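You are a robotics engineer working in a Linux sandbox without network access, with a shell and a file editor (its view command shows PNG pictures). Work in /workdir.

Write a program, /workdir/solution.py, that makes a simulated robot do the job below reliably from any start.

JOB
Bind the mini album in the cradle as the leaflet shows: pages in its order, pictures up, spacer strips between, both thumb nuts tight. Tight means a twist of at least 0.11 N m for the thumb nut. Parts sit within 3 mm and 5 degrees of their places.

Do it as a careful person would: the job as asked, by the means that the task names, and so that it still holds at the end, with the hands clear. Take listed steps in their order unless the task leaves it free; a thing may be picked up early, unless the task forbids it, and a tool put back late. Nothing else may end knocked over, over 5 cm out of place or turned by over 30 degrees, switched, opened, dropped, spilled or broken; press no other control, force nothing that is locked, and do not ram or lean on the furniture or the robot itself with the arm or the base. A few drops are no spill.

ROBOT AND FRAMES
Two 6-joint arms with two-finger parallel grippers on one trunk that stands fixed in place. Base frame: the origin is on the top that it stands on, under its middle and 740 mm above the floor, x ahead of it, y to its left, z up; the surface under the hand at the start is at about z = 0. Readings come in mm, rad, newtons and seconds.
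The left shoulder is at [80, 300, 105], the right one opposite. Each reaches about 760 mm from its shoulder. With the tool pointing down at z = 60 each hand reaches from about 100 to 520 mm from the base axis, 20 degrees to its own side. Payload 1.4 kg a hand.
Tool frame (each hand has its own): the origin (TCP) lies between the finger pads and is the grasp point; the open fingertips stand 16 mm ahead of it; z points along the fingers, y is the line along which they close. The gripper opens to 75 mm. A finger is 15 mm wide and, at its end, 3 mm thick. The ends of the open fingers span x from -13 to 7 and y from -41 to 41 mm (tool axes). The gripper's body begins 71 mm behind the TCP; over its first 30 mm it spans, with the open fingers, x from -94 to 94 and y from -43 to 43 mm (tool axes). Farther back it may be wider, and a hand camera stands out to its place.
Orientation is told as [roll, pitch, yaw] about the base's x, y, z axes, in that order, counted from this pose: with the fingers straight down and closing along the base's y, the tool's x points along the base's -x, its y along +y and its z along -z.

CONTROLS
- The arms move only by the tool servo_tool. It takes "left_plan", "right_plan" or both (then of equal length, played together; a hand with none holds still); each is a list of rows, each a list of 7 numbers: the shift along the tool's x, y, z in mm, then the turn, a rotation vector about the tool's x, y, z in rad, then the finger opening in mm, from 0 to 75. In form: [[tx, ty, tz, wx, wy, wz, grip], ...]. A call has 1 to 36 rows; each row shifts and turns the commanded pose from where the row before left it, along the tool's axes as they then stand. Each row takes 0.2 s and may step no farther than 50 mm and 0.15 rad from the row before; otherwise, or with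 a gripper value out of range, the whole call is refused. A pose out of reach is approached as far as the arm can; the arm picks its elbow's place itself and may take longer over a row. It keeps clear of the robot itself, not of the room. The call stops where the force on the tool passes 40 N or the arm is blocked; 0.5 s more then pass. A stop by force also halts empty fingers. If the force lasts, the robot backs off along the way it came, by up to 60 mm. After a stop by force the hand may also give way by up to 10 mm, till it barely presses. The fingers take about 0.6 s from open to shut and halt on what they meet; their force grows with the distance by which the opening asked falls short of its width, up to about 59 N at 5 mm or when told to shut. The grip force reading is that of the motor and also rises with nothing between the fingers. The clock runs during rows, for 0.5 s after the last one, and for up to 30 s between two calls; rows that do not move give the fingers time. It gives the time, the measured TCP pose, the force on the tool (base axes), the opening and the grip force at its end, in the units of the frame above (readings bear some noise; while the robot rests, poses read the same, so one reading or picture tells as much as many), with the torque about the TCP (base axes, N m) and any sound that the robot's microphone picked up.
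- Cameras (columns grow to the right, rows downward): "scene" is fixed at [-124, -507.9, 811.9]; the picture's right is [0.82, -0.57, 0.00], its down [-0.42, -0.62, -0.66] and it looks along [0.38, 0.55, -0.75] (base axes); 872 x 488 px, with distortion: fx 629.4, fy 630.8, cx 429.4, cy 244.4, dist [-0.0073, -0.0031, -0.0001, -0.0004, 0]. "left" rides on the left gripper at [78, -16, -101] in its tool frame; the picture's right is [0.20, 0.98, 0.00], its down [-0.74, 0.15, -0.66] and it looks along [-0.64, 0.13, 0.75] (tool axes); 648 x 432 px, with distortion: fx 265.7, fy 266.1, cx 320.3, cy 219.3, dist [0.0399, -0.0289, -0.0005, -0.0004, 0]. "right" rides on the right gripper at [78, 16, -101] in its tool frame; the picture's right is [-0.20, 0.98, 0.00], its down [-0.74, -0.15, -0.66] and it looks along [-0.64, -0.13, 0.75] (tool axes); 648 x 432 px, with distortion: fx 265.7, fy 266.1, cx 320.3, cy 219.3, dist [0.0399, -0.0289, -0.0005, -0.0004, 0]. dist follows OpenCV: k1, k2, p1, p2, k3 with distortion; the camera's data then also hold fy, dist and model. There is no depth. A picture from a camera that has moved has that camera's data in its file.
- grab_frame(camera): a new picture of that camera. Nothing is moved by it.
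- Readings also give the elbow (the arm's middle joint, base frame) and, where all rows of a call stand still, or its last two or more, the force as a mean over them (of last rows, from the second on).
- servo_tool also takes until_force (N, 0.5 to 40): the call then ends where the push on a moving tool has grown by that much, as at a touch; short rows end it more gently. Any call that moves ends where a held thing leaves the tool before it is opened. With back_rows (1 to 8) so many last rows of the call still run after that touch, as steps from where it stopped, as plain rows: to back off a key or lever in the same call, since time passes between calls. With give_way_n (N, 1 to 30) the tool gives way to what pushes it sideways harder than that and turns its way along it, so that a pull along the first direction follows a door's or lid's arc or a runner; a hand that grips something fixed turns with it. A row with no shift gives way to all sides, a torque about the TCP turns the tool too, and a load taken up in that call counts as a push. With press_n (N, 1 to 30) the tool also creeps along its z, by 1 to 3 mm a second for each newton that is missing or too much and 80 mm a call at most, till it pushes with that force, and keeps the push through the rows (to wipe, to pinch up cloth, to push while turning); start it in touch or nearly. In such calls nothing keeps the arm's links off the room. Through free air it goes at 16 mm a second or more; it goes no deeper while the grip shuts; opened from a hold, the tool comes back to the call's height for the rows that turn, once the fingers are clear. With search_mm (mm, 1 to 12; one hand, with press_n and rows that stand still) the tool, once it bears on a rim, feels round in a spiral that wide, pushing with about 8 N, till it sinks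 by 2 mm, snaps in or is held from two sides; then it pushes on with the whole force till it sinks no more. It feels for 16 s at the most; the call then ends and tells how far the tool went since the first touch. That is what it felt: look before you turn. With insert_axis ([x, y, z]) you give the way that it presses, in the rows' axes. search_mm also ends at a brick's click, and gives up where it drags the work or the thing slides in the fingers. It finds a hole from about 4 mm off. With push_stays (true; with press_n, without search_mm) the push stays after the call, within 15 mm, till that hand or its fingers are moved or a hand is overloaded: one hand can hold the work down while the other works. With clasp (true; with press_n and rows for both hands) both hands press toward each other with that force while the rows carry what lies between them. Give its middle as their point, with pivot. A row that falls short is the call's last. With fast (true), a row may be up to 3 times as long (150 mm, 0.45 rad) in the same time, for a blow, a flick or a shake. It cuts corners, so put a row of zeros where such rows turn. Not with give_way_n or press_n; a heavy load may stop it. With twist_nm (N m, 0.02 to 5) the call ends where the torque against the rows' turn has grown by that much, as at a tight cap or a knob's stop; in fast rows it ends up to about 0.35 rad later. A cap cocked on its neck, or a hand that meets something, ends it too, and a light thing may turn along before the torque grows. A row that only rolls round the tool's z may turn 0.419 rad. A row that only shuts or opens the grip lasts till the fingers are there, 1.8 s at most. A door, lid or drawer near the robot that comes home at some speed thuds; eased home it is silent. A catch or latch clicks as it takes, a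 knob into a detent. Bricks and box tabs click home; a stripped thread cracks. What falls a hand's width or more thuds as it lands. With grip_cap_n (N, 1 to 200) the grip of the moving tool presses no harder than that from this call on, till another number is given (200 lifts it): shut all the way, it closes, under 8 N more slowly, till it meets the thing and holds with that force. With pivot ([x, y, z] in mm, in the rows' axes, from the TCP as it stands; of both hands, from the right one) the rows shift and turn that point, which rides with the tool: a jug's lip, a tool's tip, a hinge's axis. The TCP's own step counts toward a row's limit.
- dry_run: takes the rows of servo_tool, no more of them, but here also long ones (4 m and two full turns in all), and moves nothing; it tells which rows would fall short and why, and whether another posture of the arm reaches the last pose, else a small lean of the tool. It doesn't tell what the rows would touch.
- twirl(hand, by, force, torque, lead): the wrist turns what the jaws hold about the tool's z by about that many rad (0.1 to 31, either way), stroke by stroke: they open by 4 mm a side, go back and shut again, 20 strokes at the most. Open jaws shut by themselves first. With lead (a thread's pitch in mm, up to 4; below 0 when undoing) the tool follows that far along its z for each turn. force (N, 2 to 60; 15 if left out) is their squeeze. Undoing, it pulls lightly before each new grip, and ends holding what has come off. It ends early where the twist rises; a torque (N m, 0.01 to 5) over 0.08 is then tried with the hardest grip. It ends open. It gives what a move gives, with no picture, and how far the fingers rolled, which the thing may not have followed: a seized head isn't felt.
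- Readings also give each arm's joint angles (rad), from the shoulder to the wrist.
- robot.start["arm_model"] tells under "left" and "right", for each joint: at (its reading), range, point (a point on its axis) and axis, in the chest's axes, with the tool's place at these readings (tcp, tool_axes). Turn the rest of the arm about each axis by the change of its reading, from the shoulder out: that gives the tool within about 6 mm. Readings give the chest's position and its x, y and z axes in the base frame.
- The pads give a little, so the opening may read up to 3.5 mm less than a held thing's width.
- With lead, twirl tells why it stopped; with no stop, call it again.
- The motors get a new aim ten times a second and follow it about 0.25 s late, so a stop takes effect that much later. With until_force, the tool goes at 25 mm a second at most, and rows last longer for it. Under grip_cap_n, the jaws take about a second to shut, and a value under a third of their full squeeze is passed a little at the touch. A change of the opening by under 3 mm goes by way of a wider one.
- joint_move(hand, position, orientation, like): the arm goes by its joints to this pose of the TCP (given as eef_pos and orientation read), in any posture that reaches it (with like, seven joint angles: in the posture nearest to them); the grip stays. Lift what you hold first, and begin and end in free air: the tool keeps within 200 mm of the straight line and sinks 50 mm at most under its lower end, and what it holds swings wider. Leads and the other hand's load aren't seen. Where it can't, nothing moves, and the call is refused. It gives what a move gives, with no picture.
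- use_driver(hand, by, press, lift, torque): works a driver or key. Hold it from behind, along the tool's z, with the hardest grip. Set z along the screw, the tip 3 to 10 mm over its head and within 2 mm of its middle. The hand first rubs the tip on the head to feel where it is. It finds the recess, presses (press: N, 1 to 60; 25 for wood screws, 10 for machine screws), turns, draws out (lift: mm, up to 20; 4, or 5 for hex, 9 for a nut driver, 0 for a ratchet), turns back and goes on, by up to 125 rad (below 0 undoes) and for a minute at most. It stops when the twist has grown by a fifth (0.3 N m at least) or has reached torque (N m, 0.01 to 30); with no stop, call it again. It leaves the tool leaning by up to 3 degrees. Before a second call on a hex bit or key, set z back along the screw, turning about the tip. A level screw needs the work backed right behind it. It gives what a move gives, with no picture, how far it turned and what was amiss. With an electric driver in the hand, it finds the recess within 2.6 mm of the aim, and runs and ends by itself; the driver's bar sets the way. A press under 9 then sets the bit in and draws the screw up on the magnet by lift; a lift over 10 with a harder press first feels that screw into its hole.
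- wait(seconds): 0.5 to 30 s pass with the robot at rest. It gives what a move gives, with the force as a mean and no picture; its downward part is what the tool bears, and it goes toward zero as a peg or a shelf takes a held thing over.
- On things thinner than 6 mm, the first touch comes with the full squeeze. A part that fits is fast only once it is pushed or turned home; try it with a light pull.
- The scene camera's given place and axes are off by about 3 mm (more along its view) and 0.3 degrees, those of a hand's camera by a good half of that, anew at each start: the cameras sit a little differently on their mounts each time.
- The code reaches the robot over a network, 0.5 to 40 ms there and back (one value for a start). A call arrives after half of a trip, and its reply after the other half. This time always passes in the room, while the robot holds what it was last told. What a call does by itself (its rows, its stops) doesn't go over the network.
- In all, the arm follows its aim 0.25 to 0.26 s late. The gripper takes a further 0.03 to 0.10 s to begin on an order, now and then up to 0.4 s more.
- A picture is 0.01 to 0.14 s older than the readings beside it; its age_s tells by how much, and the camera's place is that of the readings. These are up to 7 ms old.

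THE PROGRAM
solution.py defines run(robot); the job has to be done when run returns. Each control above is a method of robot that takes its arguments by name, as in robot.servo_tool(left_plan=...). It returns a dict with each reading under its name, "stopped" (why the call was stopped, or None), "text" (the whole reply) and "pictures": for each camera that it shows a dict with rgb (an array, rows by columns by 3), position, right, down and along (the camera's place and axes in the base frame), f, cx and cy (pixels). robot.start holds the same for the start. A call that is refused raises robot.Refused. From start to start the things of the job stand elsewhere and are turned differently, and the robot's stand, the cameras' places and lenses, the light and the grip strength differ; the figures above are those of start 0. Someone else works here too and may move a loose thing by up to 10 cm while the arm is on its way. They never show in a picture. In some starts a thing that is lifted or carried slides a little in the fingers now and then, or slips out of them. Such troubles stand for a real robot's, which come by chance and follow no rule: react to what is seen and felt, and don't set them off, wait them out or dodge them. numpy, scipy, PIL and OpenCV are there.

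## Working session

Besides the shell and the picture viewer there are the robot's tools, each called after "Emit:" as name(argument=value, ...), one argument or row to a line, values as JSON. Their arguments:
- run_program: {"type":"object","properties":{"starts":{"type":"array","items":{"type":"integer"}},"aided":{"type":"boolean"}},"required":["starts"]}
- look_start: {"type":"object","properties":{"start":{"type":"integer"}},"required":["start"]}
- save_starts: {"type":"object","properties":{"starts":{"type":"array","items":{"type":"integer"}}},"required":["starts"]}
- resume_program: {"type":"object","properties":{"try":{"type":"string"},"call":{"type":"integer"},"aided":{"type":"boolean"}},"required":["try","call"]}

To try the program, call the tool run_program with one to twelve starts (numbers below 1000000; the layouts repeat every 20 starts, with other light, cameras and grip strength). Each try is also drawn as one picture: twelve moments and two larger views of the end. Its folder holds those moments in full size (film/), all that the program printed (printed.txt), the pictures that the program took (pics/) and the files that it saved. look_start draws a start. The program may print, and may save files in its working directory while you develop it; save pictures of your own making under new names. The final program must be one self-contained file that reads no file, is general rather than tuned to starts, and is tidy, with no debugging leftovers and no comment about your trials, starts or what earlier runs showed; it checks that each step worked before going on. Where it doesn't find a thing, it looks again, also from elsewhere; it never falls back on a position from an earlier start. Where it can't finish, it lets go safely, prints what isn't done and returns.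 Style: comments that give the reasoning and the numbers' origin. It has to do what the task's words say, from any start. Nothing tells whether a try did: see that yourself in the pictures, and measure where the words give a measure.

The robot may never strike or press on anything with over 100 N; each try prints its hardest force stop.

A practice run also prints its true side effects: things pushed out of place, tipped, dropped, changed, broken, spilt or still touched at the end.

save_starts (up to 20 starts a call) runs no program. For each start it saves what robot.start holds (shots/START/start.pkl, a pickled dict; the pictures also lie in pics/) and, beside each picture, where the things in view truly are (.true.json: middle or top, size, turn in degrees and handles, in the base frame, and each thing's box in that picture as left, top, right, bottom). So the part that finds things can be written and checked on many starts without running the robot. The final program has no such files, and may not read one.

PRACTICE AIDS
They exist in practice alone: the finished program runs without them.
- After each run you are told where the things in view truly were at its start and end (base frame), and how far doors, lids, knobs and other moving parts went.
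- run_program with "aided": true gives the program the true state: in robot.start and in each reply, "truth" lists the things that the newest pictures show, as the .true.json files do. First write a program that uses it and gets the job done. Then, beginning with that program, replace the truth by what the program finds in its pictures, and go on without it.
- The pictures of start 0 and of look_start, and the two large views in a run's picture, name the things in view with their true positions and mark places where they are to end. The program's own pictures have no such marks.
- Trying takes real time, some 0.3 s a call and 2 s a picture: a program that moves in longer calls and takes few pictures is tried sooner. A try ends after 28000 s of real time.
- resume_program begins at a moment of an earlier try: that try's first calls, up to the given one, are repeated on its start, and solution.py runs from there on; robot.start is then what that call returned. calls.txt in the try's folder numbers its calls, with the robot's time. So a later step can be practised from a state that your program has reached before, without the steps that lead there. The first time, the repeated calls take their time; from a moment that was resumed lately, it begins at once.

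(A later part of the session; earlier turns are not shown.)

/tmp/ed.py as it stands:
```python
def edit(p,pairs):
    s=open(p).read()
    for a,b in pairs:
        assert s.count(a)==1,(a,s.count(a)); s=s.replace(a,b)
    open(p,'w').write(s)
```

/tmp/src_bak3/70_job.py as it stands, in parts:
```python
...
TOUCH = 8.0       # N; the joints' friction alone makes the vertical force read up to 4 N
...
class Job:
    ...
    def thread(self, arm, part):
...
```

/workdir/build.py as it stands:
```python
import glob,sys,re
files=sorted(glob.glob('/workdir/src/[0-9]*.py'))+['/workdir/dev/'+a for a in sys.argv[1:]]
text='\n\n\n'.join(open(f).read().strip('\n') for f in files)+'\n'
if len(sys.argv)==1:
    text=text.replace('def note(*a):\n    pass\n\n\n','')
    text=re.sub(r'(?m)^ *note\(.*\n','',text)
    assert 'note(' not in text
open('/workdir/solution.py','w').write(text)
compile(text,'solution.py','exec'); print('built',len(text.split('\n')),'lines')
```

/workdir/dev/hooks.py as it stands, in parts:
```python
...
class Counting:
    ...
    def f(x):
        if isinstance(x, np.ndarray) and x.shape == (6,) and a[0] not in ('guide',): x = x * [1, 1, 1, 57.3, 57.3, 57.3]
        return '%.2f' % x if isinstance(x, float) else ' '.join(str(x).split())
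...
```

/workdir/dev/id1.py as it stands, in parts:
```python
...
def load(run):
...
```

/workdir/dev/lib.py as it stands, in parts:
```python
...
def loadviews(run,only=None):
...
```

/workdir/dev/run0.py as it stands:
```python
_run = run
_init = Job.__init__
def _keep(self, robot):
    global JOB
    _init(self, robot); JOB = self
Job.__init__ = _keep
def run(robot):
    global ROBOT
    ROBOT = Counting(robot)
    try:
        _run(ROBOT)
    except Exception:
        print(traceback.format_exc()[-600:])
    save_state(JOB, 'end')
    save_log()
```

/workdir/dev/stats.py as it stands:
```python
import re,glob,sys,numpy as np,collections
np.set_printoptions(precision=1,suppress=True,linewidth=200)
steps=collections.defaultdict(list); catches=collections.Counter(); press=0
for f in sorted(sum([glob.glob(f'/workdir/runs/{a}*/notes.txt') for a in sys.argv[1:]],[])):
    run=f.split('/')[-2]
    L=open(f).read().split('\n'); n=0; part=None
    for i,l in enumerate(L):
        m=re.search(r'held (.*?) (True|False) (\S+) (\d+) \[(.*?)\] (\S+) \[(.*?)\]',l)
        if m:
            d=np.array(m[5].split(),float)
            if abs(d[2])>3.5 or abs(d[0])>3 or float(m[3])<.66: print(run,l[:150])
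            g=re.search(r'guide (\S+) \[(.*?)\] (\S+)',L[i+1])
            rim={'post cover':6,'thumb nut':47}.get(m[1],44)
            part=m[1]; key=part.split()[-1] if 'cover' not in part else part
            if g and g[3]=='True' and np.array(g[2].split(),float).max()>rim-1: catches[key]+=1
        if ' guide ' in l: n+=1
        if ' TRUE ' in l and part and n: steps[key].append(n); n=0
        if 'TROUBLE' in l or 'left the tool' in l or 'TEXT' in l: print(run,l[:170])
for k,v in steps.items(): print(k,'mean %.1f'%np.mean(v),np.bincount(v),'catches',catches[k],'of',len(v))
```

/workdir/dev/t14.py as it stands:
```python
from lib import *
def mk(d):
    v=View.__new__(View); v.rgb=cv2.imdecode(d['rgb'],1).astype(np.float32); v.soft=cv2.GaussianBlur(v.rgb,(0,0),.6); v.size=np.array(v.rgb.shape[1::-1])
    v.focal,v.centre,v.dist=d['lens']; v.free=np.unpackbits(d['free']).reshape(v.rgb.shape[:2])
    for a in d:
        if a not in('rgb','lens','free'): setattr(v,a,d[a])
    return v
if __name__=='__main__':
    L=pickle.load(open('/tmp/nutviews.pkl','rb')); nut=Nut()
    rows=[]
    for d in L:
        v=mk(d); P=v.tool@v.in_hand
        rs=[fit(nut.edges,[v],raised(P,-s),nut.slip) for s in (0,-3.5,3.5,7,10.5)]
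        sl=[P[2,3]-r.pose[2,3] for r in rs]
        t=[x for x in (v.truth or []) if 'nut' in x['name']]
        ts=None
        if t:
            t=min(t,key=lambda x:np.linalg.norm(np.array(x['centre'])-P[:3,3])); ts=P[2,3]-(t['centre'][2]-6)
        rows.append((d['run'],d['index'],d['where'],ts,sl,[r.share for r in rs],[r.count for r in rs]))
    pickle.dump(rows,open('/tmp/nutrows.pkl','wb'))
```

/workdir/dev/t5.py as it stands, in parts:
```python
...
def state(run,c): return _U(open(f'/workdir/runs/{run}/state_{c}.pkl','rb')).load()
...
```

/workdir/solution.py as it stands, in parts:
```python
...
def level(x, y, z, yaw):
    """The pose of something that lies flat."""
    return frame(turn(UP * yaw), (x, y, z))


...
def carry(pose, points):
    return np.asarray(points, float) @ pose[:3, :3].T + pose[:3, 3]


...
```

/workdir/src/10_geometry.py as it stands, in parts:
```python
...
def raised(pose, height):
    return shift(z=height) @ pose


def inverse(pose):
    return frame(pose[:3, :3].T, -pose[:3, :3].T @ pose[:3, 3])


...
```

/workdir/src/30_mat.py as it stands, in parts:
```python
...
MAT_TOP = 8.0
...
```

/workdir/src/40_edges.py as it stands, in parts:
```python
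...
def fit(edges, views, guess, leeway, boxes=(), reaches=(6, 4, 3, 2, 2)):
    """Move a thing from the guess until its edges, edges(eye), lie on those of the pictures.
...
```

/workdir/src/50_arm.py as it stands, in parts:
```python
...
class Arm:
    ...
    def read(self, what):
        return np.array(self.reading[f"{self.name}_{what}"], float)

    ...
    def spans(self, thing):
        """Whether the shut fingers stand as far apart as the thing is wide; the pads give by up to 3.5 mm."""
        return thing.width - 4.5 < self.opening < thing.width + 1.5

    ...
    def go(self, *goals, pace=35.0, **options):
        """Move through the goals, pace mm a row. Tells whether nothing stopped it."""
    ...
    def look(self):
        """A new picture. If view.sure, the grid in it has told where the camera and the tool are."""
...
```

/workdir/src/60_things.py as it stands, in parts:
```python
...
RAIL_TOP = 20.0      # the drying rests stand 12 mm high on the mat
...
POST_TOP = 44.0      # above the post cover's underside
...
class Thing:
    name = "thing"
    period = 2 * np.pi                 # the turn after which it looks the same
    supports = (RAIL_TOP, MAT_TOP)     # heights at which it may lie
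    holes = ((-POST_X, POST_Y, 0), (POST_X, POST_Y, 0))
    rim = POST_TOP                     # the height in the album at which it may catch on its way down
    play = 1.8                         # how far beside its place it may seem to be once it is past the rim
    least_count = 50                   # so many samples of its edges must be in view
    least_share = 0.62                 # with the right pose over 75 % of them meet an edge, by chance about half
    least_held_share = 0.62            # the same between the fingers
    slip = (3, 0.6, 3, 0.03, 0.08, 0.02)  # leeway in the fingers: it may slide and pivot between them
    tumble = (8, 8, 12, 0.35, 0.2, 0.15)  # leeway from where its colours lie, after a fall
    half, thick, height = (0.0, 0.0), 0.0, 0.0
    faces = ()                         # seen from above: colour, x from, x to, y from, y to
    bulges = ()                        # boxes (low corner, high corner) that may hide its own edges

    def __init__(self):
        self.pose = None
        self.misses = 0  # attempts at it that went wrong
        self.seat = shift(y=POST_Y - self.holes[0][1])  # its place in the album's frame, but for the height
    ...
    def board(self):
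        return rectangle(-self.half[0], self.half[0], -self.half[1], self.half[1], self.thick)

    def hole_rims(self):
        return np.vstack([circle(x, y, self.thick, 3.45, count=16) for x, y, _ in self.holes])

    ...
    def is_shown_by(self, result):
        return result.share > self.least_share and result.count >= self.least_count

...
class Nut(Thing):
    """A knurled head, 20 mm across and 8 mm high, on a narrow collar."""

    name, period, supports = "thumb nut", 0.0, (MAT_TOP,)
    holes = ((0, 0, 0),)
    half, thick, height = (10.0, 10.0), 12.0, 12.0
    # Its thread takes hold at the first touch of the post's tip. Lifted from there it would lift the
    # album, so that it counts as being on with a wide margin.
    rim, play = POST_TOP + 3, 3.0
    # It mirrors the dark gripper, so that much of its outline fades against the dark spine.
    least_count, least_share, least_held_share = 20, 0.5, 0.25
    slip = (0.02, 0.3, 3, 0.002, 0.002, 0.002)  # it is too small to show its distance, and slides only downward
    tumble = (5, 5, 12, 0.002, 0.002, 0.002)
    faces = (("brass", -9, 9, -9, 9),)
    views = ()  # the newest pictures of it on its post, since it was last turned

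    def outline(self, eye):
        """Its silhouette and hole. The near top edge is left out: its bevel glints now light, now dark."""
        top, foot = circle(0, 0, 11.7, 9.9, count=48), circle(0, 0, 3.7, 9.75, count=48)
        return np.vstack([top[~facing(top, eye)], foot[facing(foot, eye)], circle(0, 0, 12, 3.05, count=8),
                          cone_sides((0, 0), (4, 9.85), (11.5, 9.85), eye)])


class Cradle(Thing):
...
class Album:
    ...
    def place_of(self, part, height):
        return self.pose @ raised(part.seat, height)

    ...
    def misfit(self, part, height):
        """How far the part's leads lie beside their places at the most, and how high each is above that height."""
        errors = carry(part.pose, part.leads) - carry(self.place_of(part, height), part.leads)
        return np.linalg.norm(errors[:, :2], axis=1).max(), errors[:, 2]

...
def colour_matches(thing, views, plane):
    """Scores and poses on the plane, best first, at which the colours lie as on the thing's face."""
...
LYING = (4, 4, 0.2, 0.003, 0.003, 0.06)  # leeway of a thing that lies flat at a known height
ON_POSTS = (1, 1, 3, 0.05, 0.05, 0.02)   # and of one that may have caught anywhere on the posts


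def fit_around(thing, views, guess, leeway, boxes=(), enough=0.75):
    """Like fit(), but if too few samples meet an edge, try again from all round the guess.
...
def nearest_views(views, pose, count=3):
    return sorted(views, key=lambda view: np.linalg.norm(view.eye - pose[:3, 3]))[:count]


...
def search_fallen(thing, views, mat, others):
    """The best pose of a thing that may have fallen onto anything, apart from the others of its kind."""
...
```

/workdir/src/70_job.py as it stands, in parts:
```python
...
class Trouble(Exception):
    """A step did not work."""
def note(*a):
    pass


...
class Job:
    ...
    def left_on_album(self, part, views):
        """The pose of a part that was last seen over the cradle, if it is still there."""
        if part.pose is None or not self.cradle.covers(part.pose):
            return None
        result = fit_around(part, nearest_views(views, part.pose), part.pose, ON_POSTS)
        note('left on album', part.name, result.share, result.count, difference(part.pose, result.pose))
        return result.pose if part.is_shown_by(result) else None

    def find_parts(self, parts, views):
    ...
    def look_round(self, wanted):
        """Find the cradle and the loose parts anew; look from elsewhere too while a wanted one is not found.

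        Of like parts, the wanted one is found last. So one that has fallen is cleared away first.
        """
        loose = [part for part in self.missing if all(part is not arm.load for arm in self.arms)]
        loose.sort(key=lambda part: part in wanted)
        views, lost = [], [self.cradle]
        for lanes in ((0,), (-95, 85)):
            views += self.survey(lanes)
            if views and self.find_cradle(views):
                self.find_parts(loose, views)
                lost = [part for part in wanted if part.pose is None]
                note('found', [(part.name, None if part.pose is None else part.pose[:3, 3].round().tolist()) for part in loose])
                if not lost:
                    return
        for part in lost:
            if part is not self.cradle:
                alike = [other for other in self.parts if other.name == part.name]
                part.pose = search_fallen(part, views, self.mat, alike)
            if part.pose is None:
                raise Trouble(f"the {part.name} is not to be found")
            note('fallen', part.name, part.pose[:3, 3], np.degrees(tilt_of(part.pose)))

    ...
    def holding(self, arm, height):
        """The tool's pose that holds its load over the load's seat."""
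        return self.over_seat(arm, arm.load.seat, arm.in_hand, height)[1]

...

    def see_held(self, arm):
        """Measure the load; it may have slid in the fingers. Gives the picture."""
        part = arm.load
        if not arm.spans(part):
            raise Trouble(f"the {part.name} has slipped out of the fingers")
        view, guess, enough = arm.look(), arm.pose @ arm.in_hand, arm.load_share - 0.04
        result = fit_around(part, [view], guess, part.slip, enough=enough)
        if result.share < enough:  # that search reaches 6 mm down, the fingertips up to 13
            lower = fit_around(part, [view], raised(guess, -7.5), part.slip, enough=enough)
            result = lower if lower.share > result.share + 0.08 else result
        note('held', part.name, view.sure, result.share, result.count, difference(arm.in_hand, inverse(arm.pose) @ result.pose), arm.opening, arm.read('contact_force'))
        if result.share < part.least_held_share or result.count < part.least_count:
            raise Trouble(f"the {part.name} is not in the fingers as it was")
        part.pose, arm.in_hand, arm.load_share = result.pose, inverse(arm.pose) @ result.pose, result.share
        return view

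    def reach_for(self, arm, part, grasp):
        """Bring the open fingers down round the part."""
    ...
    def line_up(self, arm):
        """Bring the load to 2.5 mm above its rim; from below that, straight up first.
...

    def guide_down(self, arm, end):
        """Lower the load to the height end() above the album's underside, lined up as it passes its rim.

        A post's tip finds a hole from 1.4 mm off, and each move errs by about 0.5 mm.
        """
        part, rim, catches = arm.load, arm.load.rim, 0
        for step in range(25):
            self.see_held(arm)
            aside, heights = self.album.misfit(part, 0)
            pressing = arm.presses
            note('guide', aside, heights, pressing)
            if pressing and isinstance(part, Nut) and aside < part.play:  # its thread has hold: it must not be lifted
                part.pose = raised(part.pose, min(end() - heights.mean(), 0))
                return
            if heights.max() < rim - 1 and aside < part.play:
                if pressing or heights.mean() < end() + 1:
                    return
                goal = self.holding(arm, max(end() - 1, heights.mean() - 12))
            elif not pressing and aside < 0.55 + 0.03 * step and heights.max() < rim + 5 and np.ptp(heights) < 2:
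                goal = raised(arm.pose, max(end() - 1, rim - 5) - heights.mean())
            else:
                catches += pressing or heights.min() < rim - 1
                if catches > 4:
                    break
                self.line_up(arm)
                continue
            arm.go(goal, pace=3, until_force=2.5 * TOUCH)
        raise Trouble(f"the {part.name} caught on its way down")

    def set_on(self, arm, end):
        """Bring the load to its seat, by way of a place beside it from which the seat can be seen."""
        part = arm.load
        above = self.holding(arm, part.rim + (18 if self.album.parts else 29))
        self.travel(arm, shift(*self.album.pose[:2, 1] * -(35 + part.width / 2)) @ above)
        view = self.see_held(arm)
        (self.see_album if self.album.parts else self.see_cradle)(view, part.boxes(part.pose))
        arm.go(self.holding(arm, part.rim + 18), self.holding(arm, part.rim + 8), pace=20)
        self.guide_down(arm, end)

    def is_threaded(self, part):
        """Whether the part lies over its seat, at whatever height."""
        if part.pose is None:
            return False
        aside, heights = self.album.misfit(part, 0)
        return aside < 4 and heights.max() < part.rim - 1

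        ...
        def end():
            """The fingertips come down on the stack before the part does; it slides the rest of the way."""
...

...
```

```bash
cd /workdir; export PYTHONPATH=$PYTHONPATH:/workdir/dev; export OMP_NUM_THREADS=1 OPENBLAS_NUM_THREADS=1; python - <<'E'
exec(open('/tmp/ed.py').read())
edit('src/60_things.py',[("""    play = 1.8                         # how far beside its place it may seem to be once it is past the rim
""",""),
("    slip = (3, 0.6, 3, 0.03, 0.08, 0.02)  # leeway in the fingers: it may slide and pivot between them",
 "    slip = (1.5, 0.4, 3, 0.015, 0.08, 0.01)  # leeway in the fingers: it may slide and pivot between them"),
("    tumble = (8, 8, 12, 0.35, 0.2, 0.15)  # leeway","    tumble = (8, 8, 12, 0.35, 0.2, 0.15)     # leeway"),
("    rim, play = POST_TOP + 3, 3.0\n","    rim = POST_TOP + 3\n"),
("""ON_POSTS = (1, 1, 3, 0.05, 0.05, 0.02)   # and of one that may have caught anywhere on the posts
""","""ON_POSTS = (1, 1, 3, 0.05, 0.05, 0.02)   # of one that may have caught anywhere on the posts
UNMOVED = (0.6, 0.3, 0.8, 0.005, 0.015, 0.005)  # and of one that has kept its place in the fingers
"""),
])
s=open('src/70_job.py').read()
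a=s.index('    def see_held(self, arm):'); b=s.index("        note('held'")
s=s[:a]+'''    def see_held(self, arm):
        """Measure the load, and give the picture.

        Along the line of sight a picture tells little, so the load counts as unmoved in the
        fingers unless a slide fits clearly better.
        """
        part = arm.load
        if not arm.spans(part):
            raise Trouble(f"the {part.name} has slipped out of the fingers")
        view, guess, enough = arm.look(), arm.pose @ arm.in_hand, arm.load_share - 0.04
        boxes = self.album.post_boxes
        result = fit(part.edges, [view], guess, np.minimum(UNMOVED, part.slip), boxes, reaches=(3, 2, 2))
        for drop in (0, 7.5):  # a search reaches 6 mm down, the fingertips up to 13
            if result.share < enough:
                slid = fit_around(part, [view], raised(guess, -drop), part.slip, boxes, enough)
                result = slid if slid.share > result.share + 0.08 else result
'''+s[b:]
a=s.index('    def guide_down(self, arm, end):'); b=s.index("    def set_on(self")
s=s[:a]+'''    def thread(self, arm, end):
        """Get the load past its rim, but no lower than the height end() above the album's underside.

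        A post's tip finds a hole from 1.4 mm off, and each move errs by about 0.5 mm.
        """
        part, rim, catches = arm.load, arm.load.rim, 0
        for step in range(25):
            self.see_held(arm)
            aside, heights = self.album.misfit(part, 0)
            note('guide', aside, heights, arm.presses)
            if arm.presses and isinstance(part, Nut) and aside < 3:  # its thread has hold: it must not be lifted
                part.pose = raised(part.pose, min(end() - heights.mean(), 0))
            if self.is_threaded(part):
                return
            catches += arm.presses or heights.min() < rim - 1
            if not arm.presses and aside < 0.55 + 0.03 * step and heights.max() < rim + 5 and np.ptp(heights) < 2:
                arm.go(raised(arm.pose, max(end() - 1, rim - 5) - heights.mean()), pace=3, until_force=2.5 * TOUCH)
            elif catches < 5:
                self.line_up(arm)
            else:
                break
        raise Trouble(f"the {part.name} caught on its way down")

    def lower(self, arm, end):
        """Past its rim the load is held in line, and the posts hide its holes: now only the hand is watched."""
        part = arm.load
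        for _ in range(6):
            height = self.album.misfit(part, 0)[1].mean()
            note('lower', *self.album.misfit(part, 0), arm.presses)
            if arm.presses or height < end() + 1:
                return
            arm.go(self.holding(arm, max(end() - 1, height - 12)), pace=3, until_force=2.5 * TOUCH)
            arm.look()
            part.pose = arm.pose @ arm.in_hand

'''+s[b:]
open('src/70_job.py','w').write(s)
edit('src/70_job.py',[("        self.guide_down(arm, end)\n","        self.thread(arm, end)\n        self.lower(arm, end)\n"),
("alike = [other for other in self.parts if other.name == part.name]\n","alike = [other for other in self.parts if other.name == part.name and other not in self.album.parts]\n"),
("""        return result.pose if part.is_shown_by(result) else None
""","""        # Lower than its seat, the edges are those of a part that is stacked already.
        on_top = (inverse(self.album.pose) @ result.pose)[2, 3] > self.album.thick - 2
        return result.pose if part.is_shown_by(result) and on_top else None
"""),
])
E
grep -n "play\b" src/*.py | grep -v "def play\|self.play"; grep -n "guide" dev/stats.py; grep -n "STATE\|TROUBLE\|left on\|found" runs/047_start72/notes.txt | tail -22 | cut -c1-200
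```

```text
src/70_job.py:380:        """The top part shows where the posts are to within its play on them, their own outlines show the rest."""
12:            g=re.search(r'guide (\S+) \[(.*?)\] (\S+)',L[i+1])
16:        if ' guide ' in l: n+=1
122:#60 c134 169s STATE 134 spacer strip
145:#71 c161 201s STATE 161 green page
176:#86 c196 242s STATE 196 spacer strip
205:#100 c229 277s STATE 229 yellow page
228:#111 c256 308s STATE 256 spacer strip
261:#127 c294 352s STATE 294 blue page
290:#141 c327 391s STATE 327 spacer strip
353:#172 c393 454s TROUBLE the spacer strip caught on its way down
355:#178 c409 475s left on album spacer strip 0.60 155 [ 0.9 0.44 7.13 -1.05 0.51 1.01]
360:#178 c409 475s found [('patterned cover', [334.0, -295.0, 20.0]), ('thumb nut', [360.0, -15.0, 8.0]), ('thumb nut', [360.0, 55.0, 8.0]), ('spacer strip', None)]
365:#190 c435 515s found [('patterned cover', [334.0, -295.0, 20.0]), ('thumb nut', [360.0, -15.0, 8.0]), ('thumb nut', [360.0, 55.0, 8.0]), ('spacer strip', None)]
366:#190 c435 515s TROUBLE the spacer strip is not to be found
371:#196 c452 552s found [('patterned cover', [334.0, -295.0, 20.0]), ('thumb nut', [360.0, -15.0, 8.0]), ('thumb nut', [360.0, 55.0, 8.0]), ('spacer strip', None)]
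376:#208 c478 590s found [('patterned cover', [334.0, -295.0, 20.0]), ('thumb nut', [360.0, -15.0, 8.0]), ('thumb nut', [360.0, 55.0, 8.0]), ('spacer strip', None)]
377:#208 c478 590s TROUBLE the spacer strip is not to be found
382:#214 c495 626s found [('patterned cover', [334.0, -295.0, 20.0]), ('thumb nut', [360.0, -15.0, 8.0]), ('thumb nut', [360.0, 55.0, 8.0]), ('spacer strip', None)]
387:#226 c521 666s found [('patterned cover', [334.0, -295.0, 20.0]), ('thumb nut', [360.0, -15.0, 8.0]), ('thumb nut', [360.0, 55.0, 8.0]), ('spacer strip', None)]
388:#226 c521 666s TROUBLE the spacer strip is not to be found
393:#232 c538 703s found [('patterned cover', [334.0, -295.0, 20.0]), ('thumb nut', [360.0, -15.0, 8.0]), ('thumb nut', [360.0, 55.0, 8.0]), ('spacer strip', None)]
398:#244 c564 743s found [('patterned cover', [334.0, -295.0, 20.0]), ('thumb nut', [360.0, -15.0, 8.0]), ('thumb nut', [360.0, 55.0, 8.0]), ('spacer strip', None)]
399:#244 c564 743s TROUBLE the spacer strip is not to be found
400:#244 c571 765s STATE 571 end
```

```bash
cd /workdir; export PYTHONPATH=$PYTHONPATH:/workdir/dev; export OMP_NUM_THREADS=1 OPENBLAS_NUM_THREADS=1; python - <<'E'
exec(open('/tmp/ed.py').read())
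edit('src/70_job.py',[("(inverse(self.album.pose) @ result.pose)[2, 3] > self.album.thick - 2","result.pose[2, 3] > MAT_TOP + Cradle.ledge + self.album.thick - 2")])
E
cd dev; cat > /tmp/a.py <<'E'
from t5 import *
import t5, lib
job=state('047_start72',571); V=loadviews('047_start72',set(range(173,191))); V=[v for v in V if v is not None and v.sure]
part=[p for p in job.missing if 'strip' in p.name][0]
alike=[o for o in job.parts if o.name==part.name and o not in job.album.parts]
P=search_fallen(part,V,job.mat,alike); part.pose=P
print(P is not None and job.album.misfit(part,job.album.thick))
E
python /tmp/a.py
cat > t25.py <<'E'
# strip model, old against new, on lying / seated / album / survey pictures
from t14 import *
from multiprocessing import Pool
cv2.setNumThreads(1)
class Old(Strip):
    least_count=50
    def outline(self,eye): return np.vstack([self.board(), self.hole_rims()])
def do(d):
    L=pickle.load(open(d+'/views00.pkl','rb')); V=[mk(x) for x in L if x['where'].startswith('survey') and x['sure']][:6]
    mat=V[0].mat; out=[]
    T=[t for t in sum((x['truth'] or [] for x in L[:9]),[]) if 'strip' in t['name']]
    for S in (Old,Strip):
        s=S(); row=[]
        for sup in (RAIL_TOP,MAT_TOP):
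            for score,pose in colour_matches(s,V,raised(mat,sup+4-MAT_TOP)):
                r=fit_around(s,nearest_views(V,pose),raised(pose,-4),LYING)
                e=min(np.linalg.norm(np.array(t['centre'][:2])-r.pose[:2,3]) for t in T)
                row.append((sup,e,r.share,r.count))
        out.append(row)
    return out
if __name__=='__main__':
    with Pool(2) as p: R=p.map(do,sorted(glob.glob('/workdir/runs/04[267]_*')),1)
    for j,n in enumerate(('old','new')):
        A=np.array(sum((r[j] for r in R),[])); t=(A[:,1]<6)&(A[:,0]==20); f=(A[:,1]>12)
        print(n,'true',t.sum(),np.sort(A[t,2])[:6],np.median(A[t,2]),'count',A[t,3].min(),'false',f.sum(),np.sort(A[f,2])[-6:],'wrong height',np.sort(A[(A[:,0]==8)&~f,2])[-5:])
E
python t25.py
```

```text
(np.float64(70.7256155994799), array([0.01, 0.05]))
old true 180 [0.85 0.88 0.88 0.89 0.9  0.92] 0.9837925019963855 count 132.0 false 54 [0.55 0.56 0.56 0.57 0.6  0.67] wrong height [0.67 0.67 0.67 0.67 0.72]
new true 180 [0.9  0.92 0.94 0.95 0.95 0.95] 0.9908256880733946 count 97.0 false 55 [0.56 0.56 0.56 0.57 0.69 0.72] wrong height [0.73 0.73 0.73 0.74 0.74]
```

```bash
cd /workdir; export PYTHONPATH=$PYTHONPATH:/workdir/dev; python - <<'E'
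exec(open('/tmp/ed.py').read())
edit('src/60_things.py',[("""        errors = carry(part.pose, part.leads) - carry(self.place_of(part, height), part.leads)
""","""        place = self.place_of(part, height)
        if part.period == np.pi and part.pose[:3, 0] @ place[:3, 0] < 0:  # either way round will do
            place = place @ level(0, 0, 0, np.pi)
        errors = carry(part.pose, part.leads) - carry(place, part.leads)
""")])
E
cd dev; python /tmp/a.py; cd ..; python build.py hooks.py run0.py; python -c "import ast;ast.parse(open('solution.py').read())"
```

```text
(np.float64(1.106211413457407), array([0.01, 0.05]))
built 1977 lines
```

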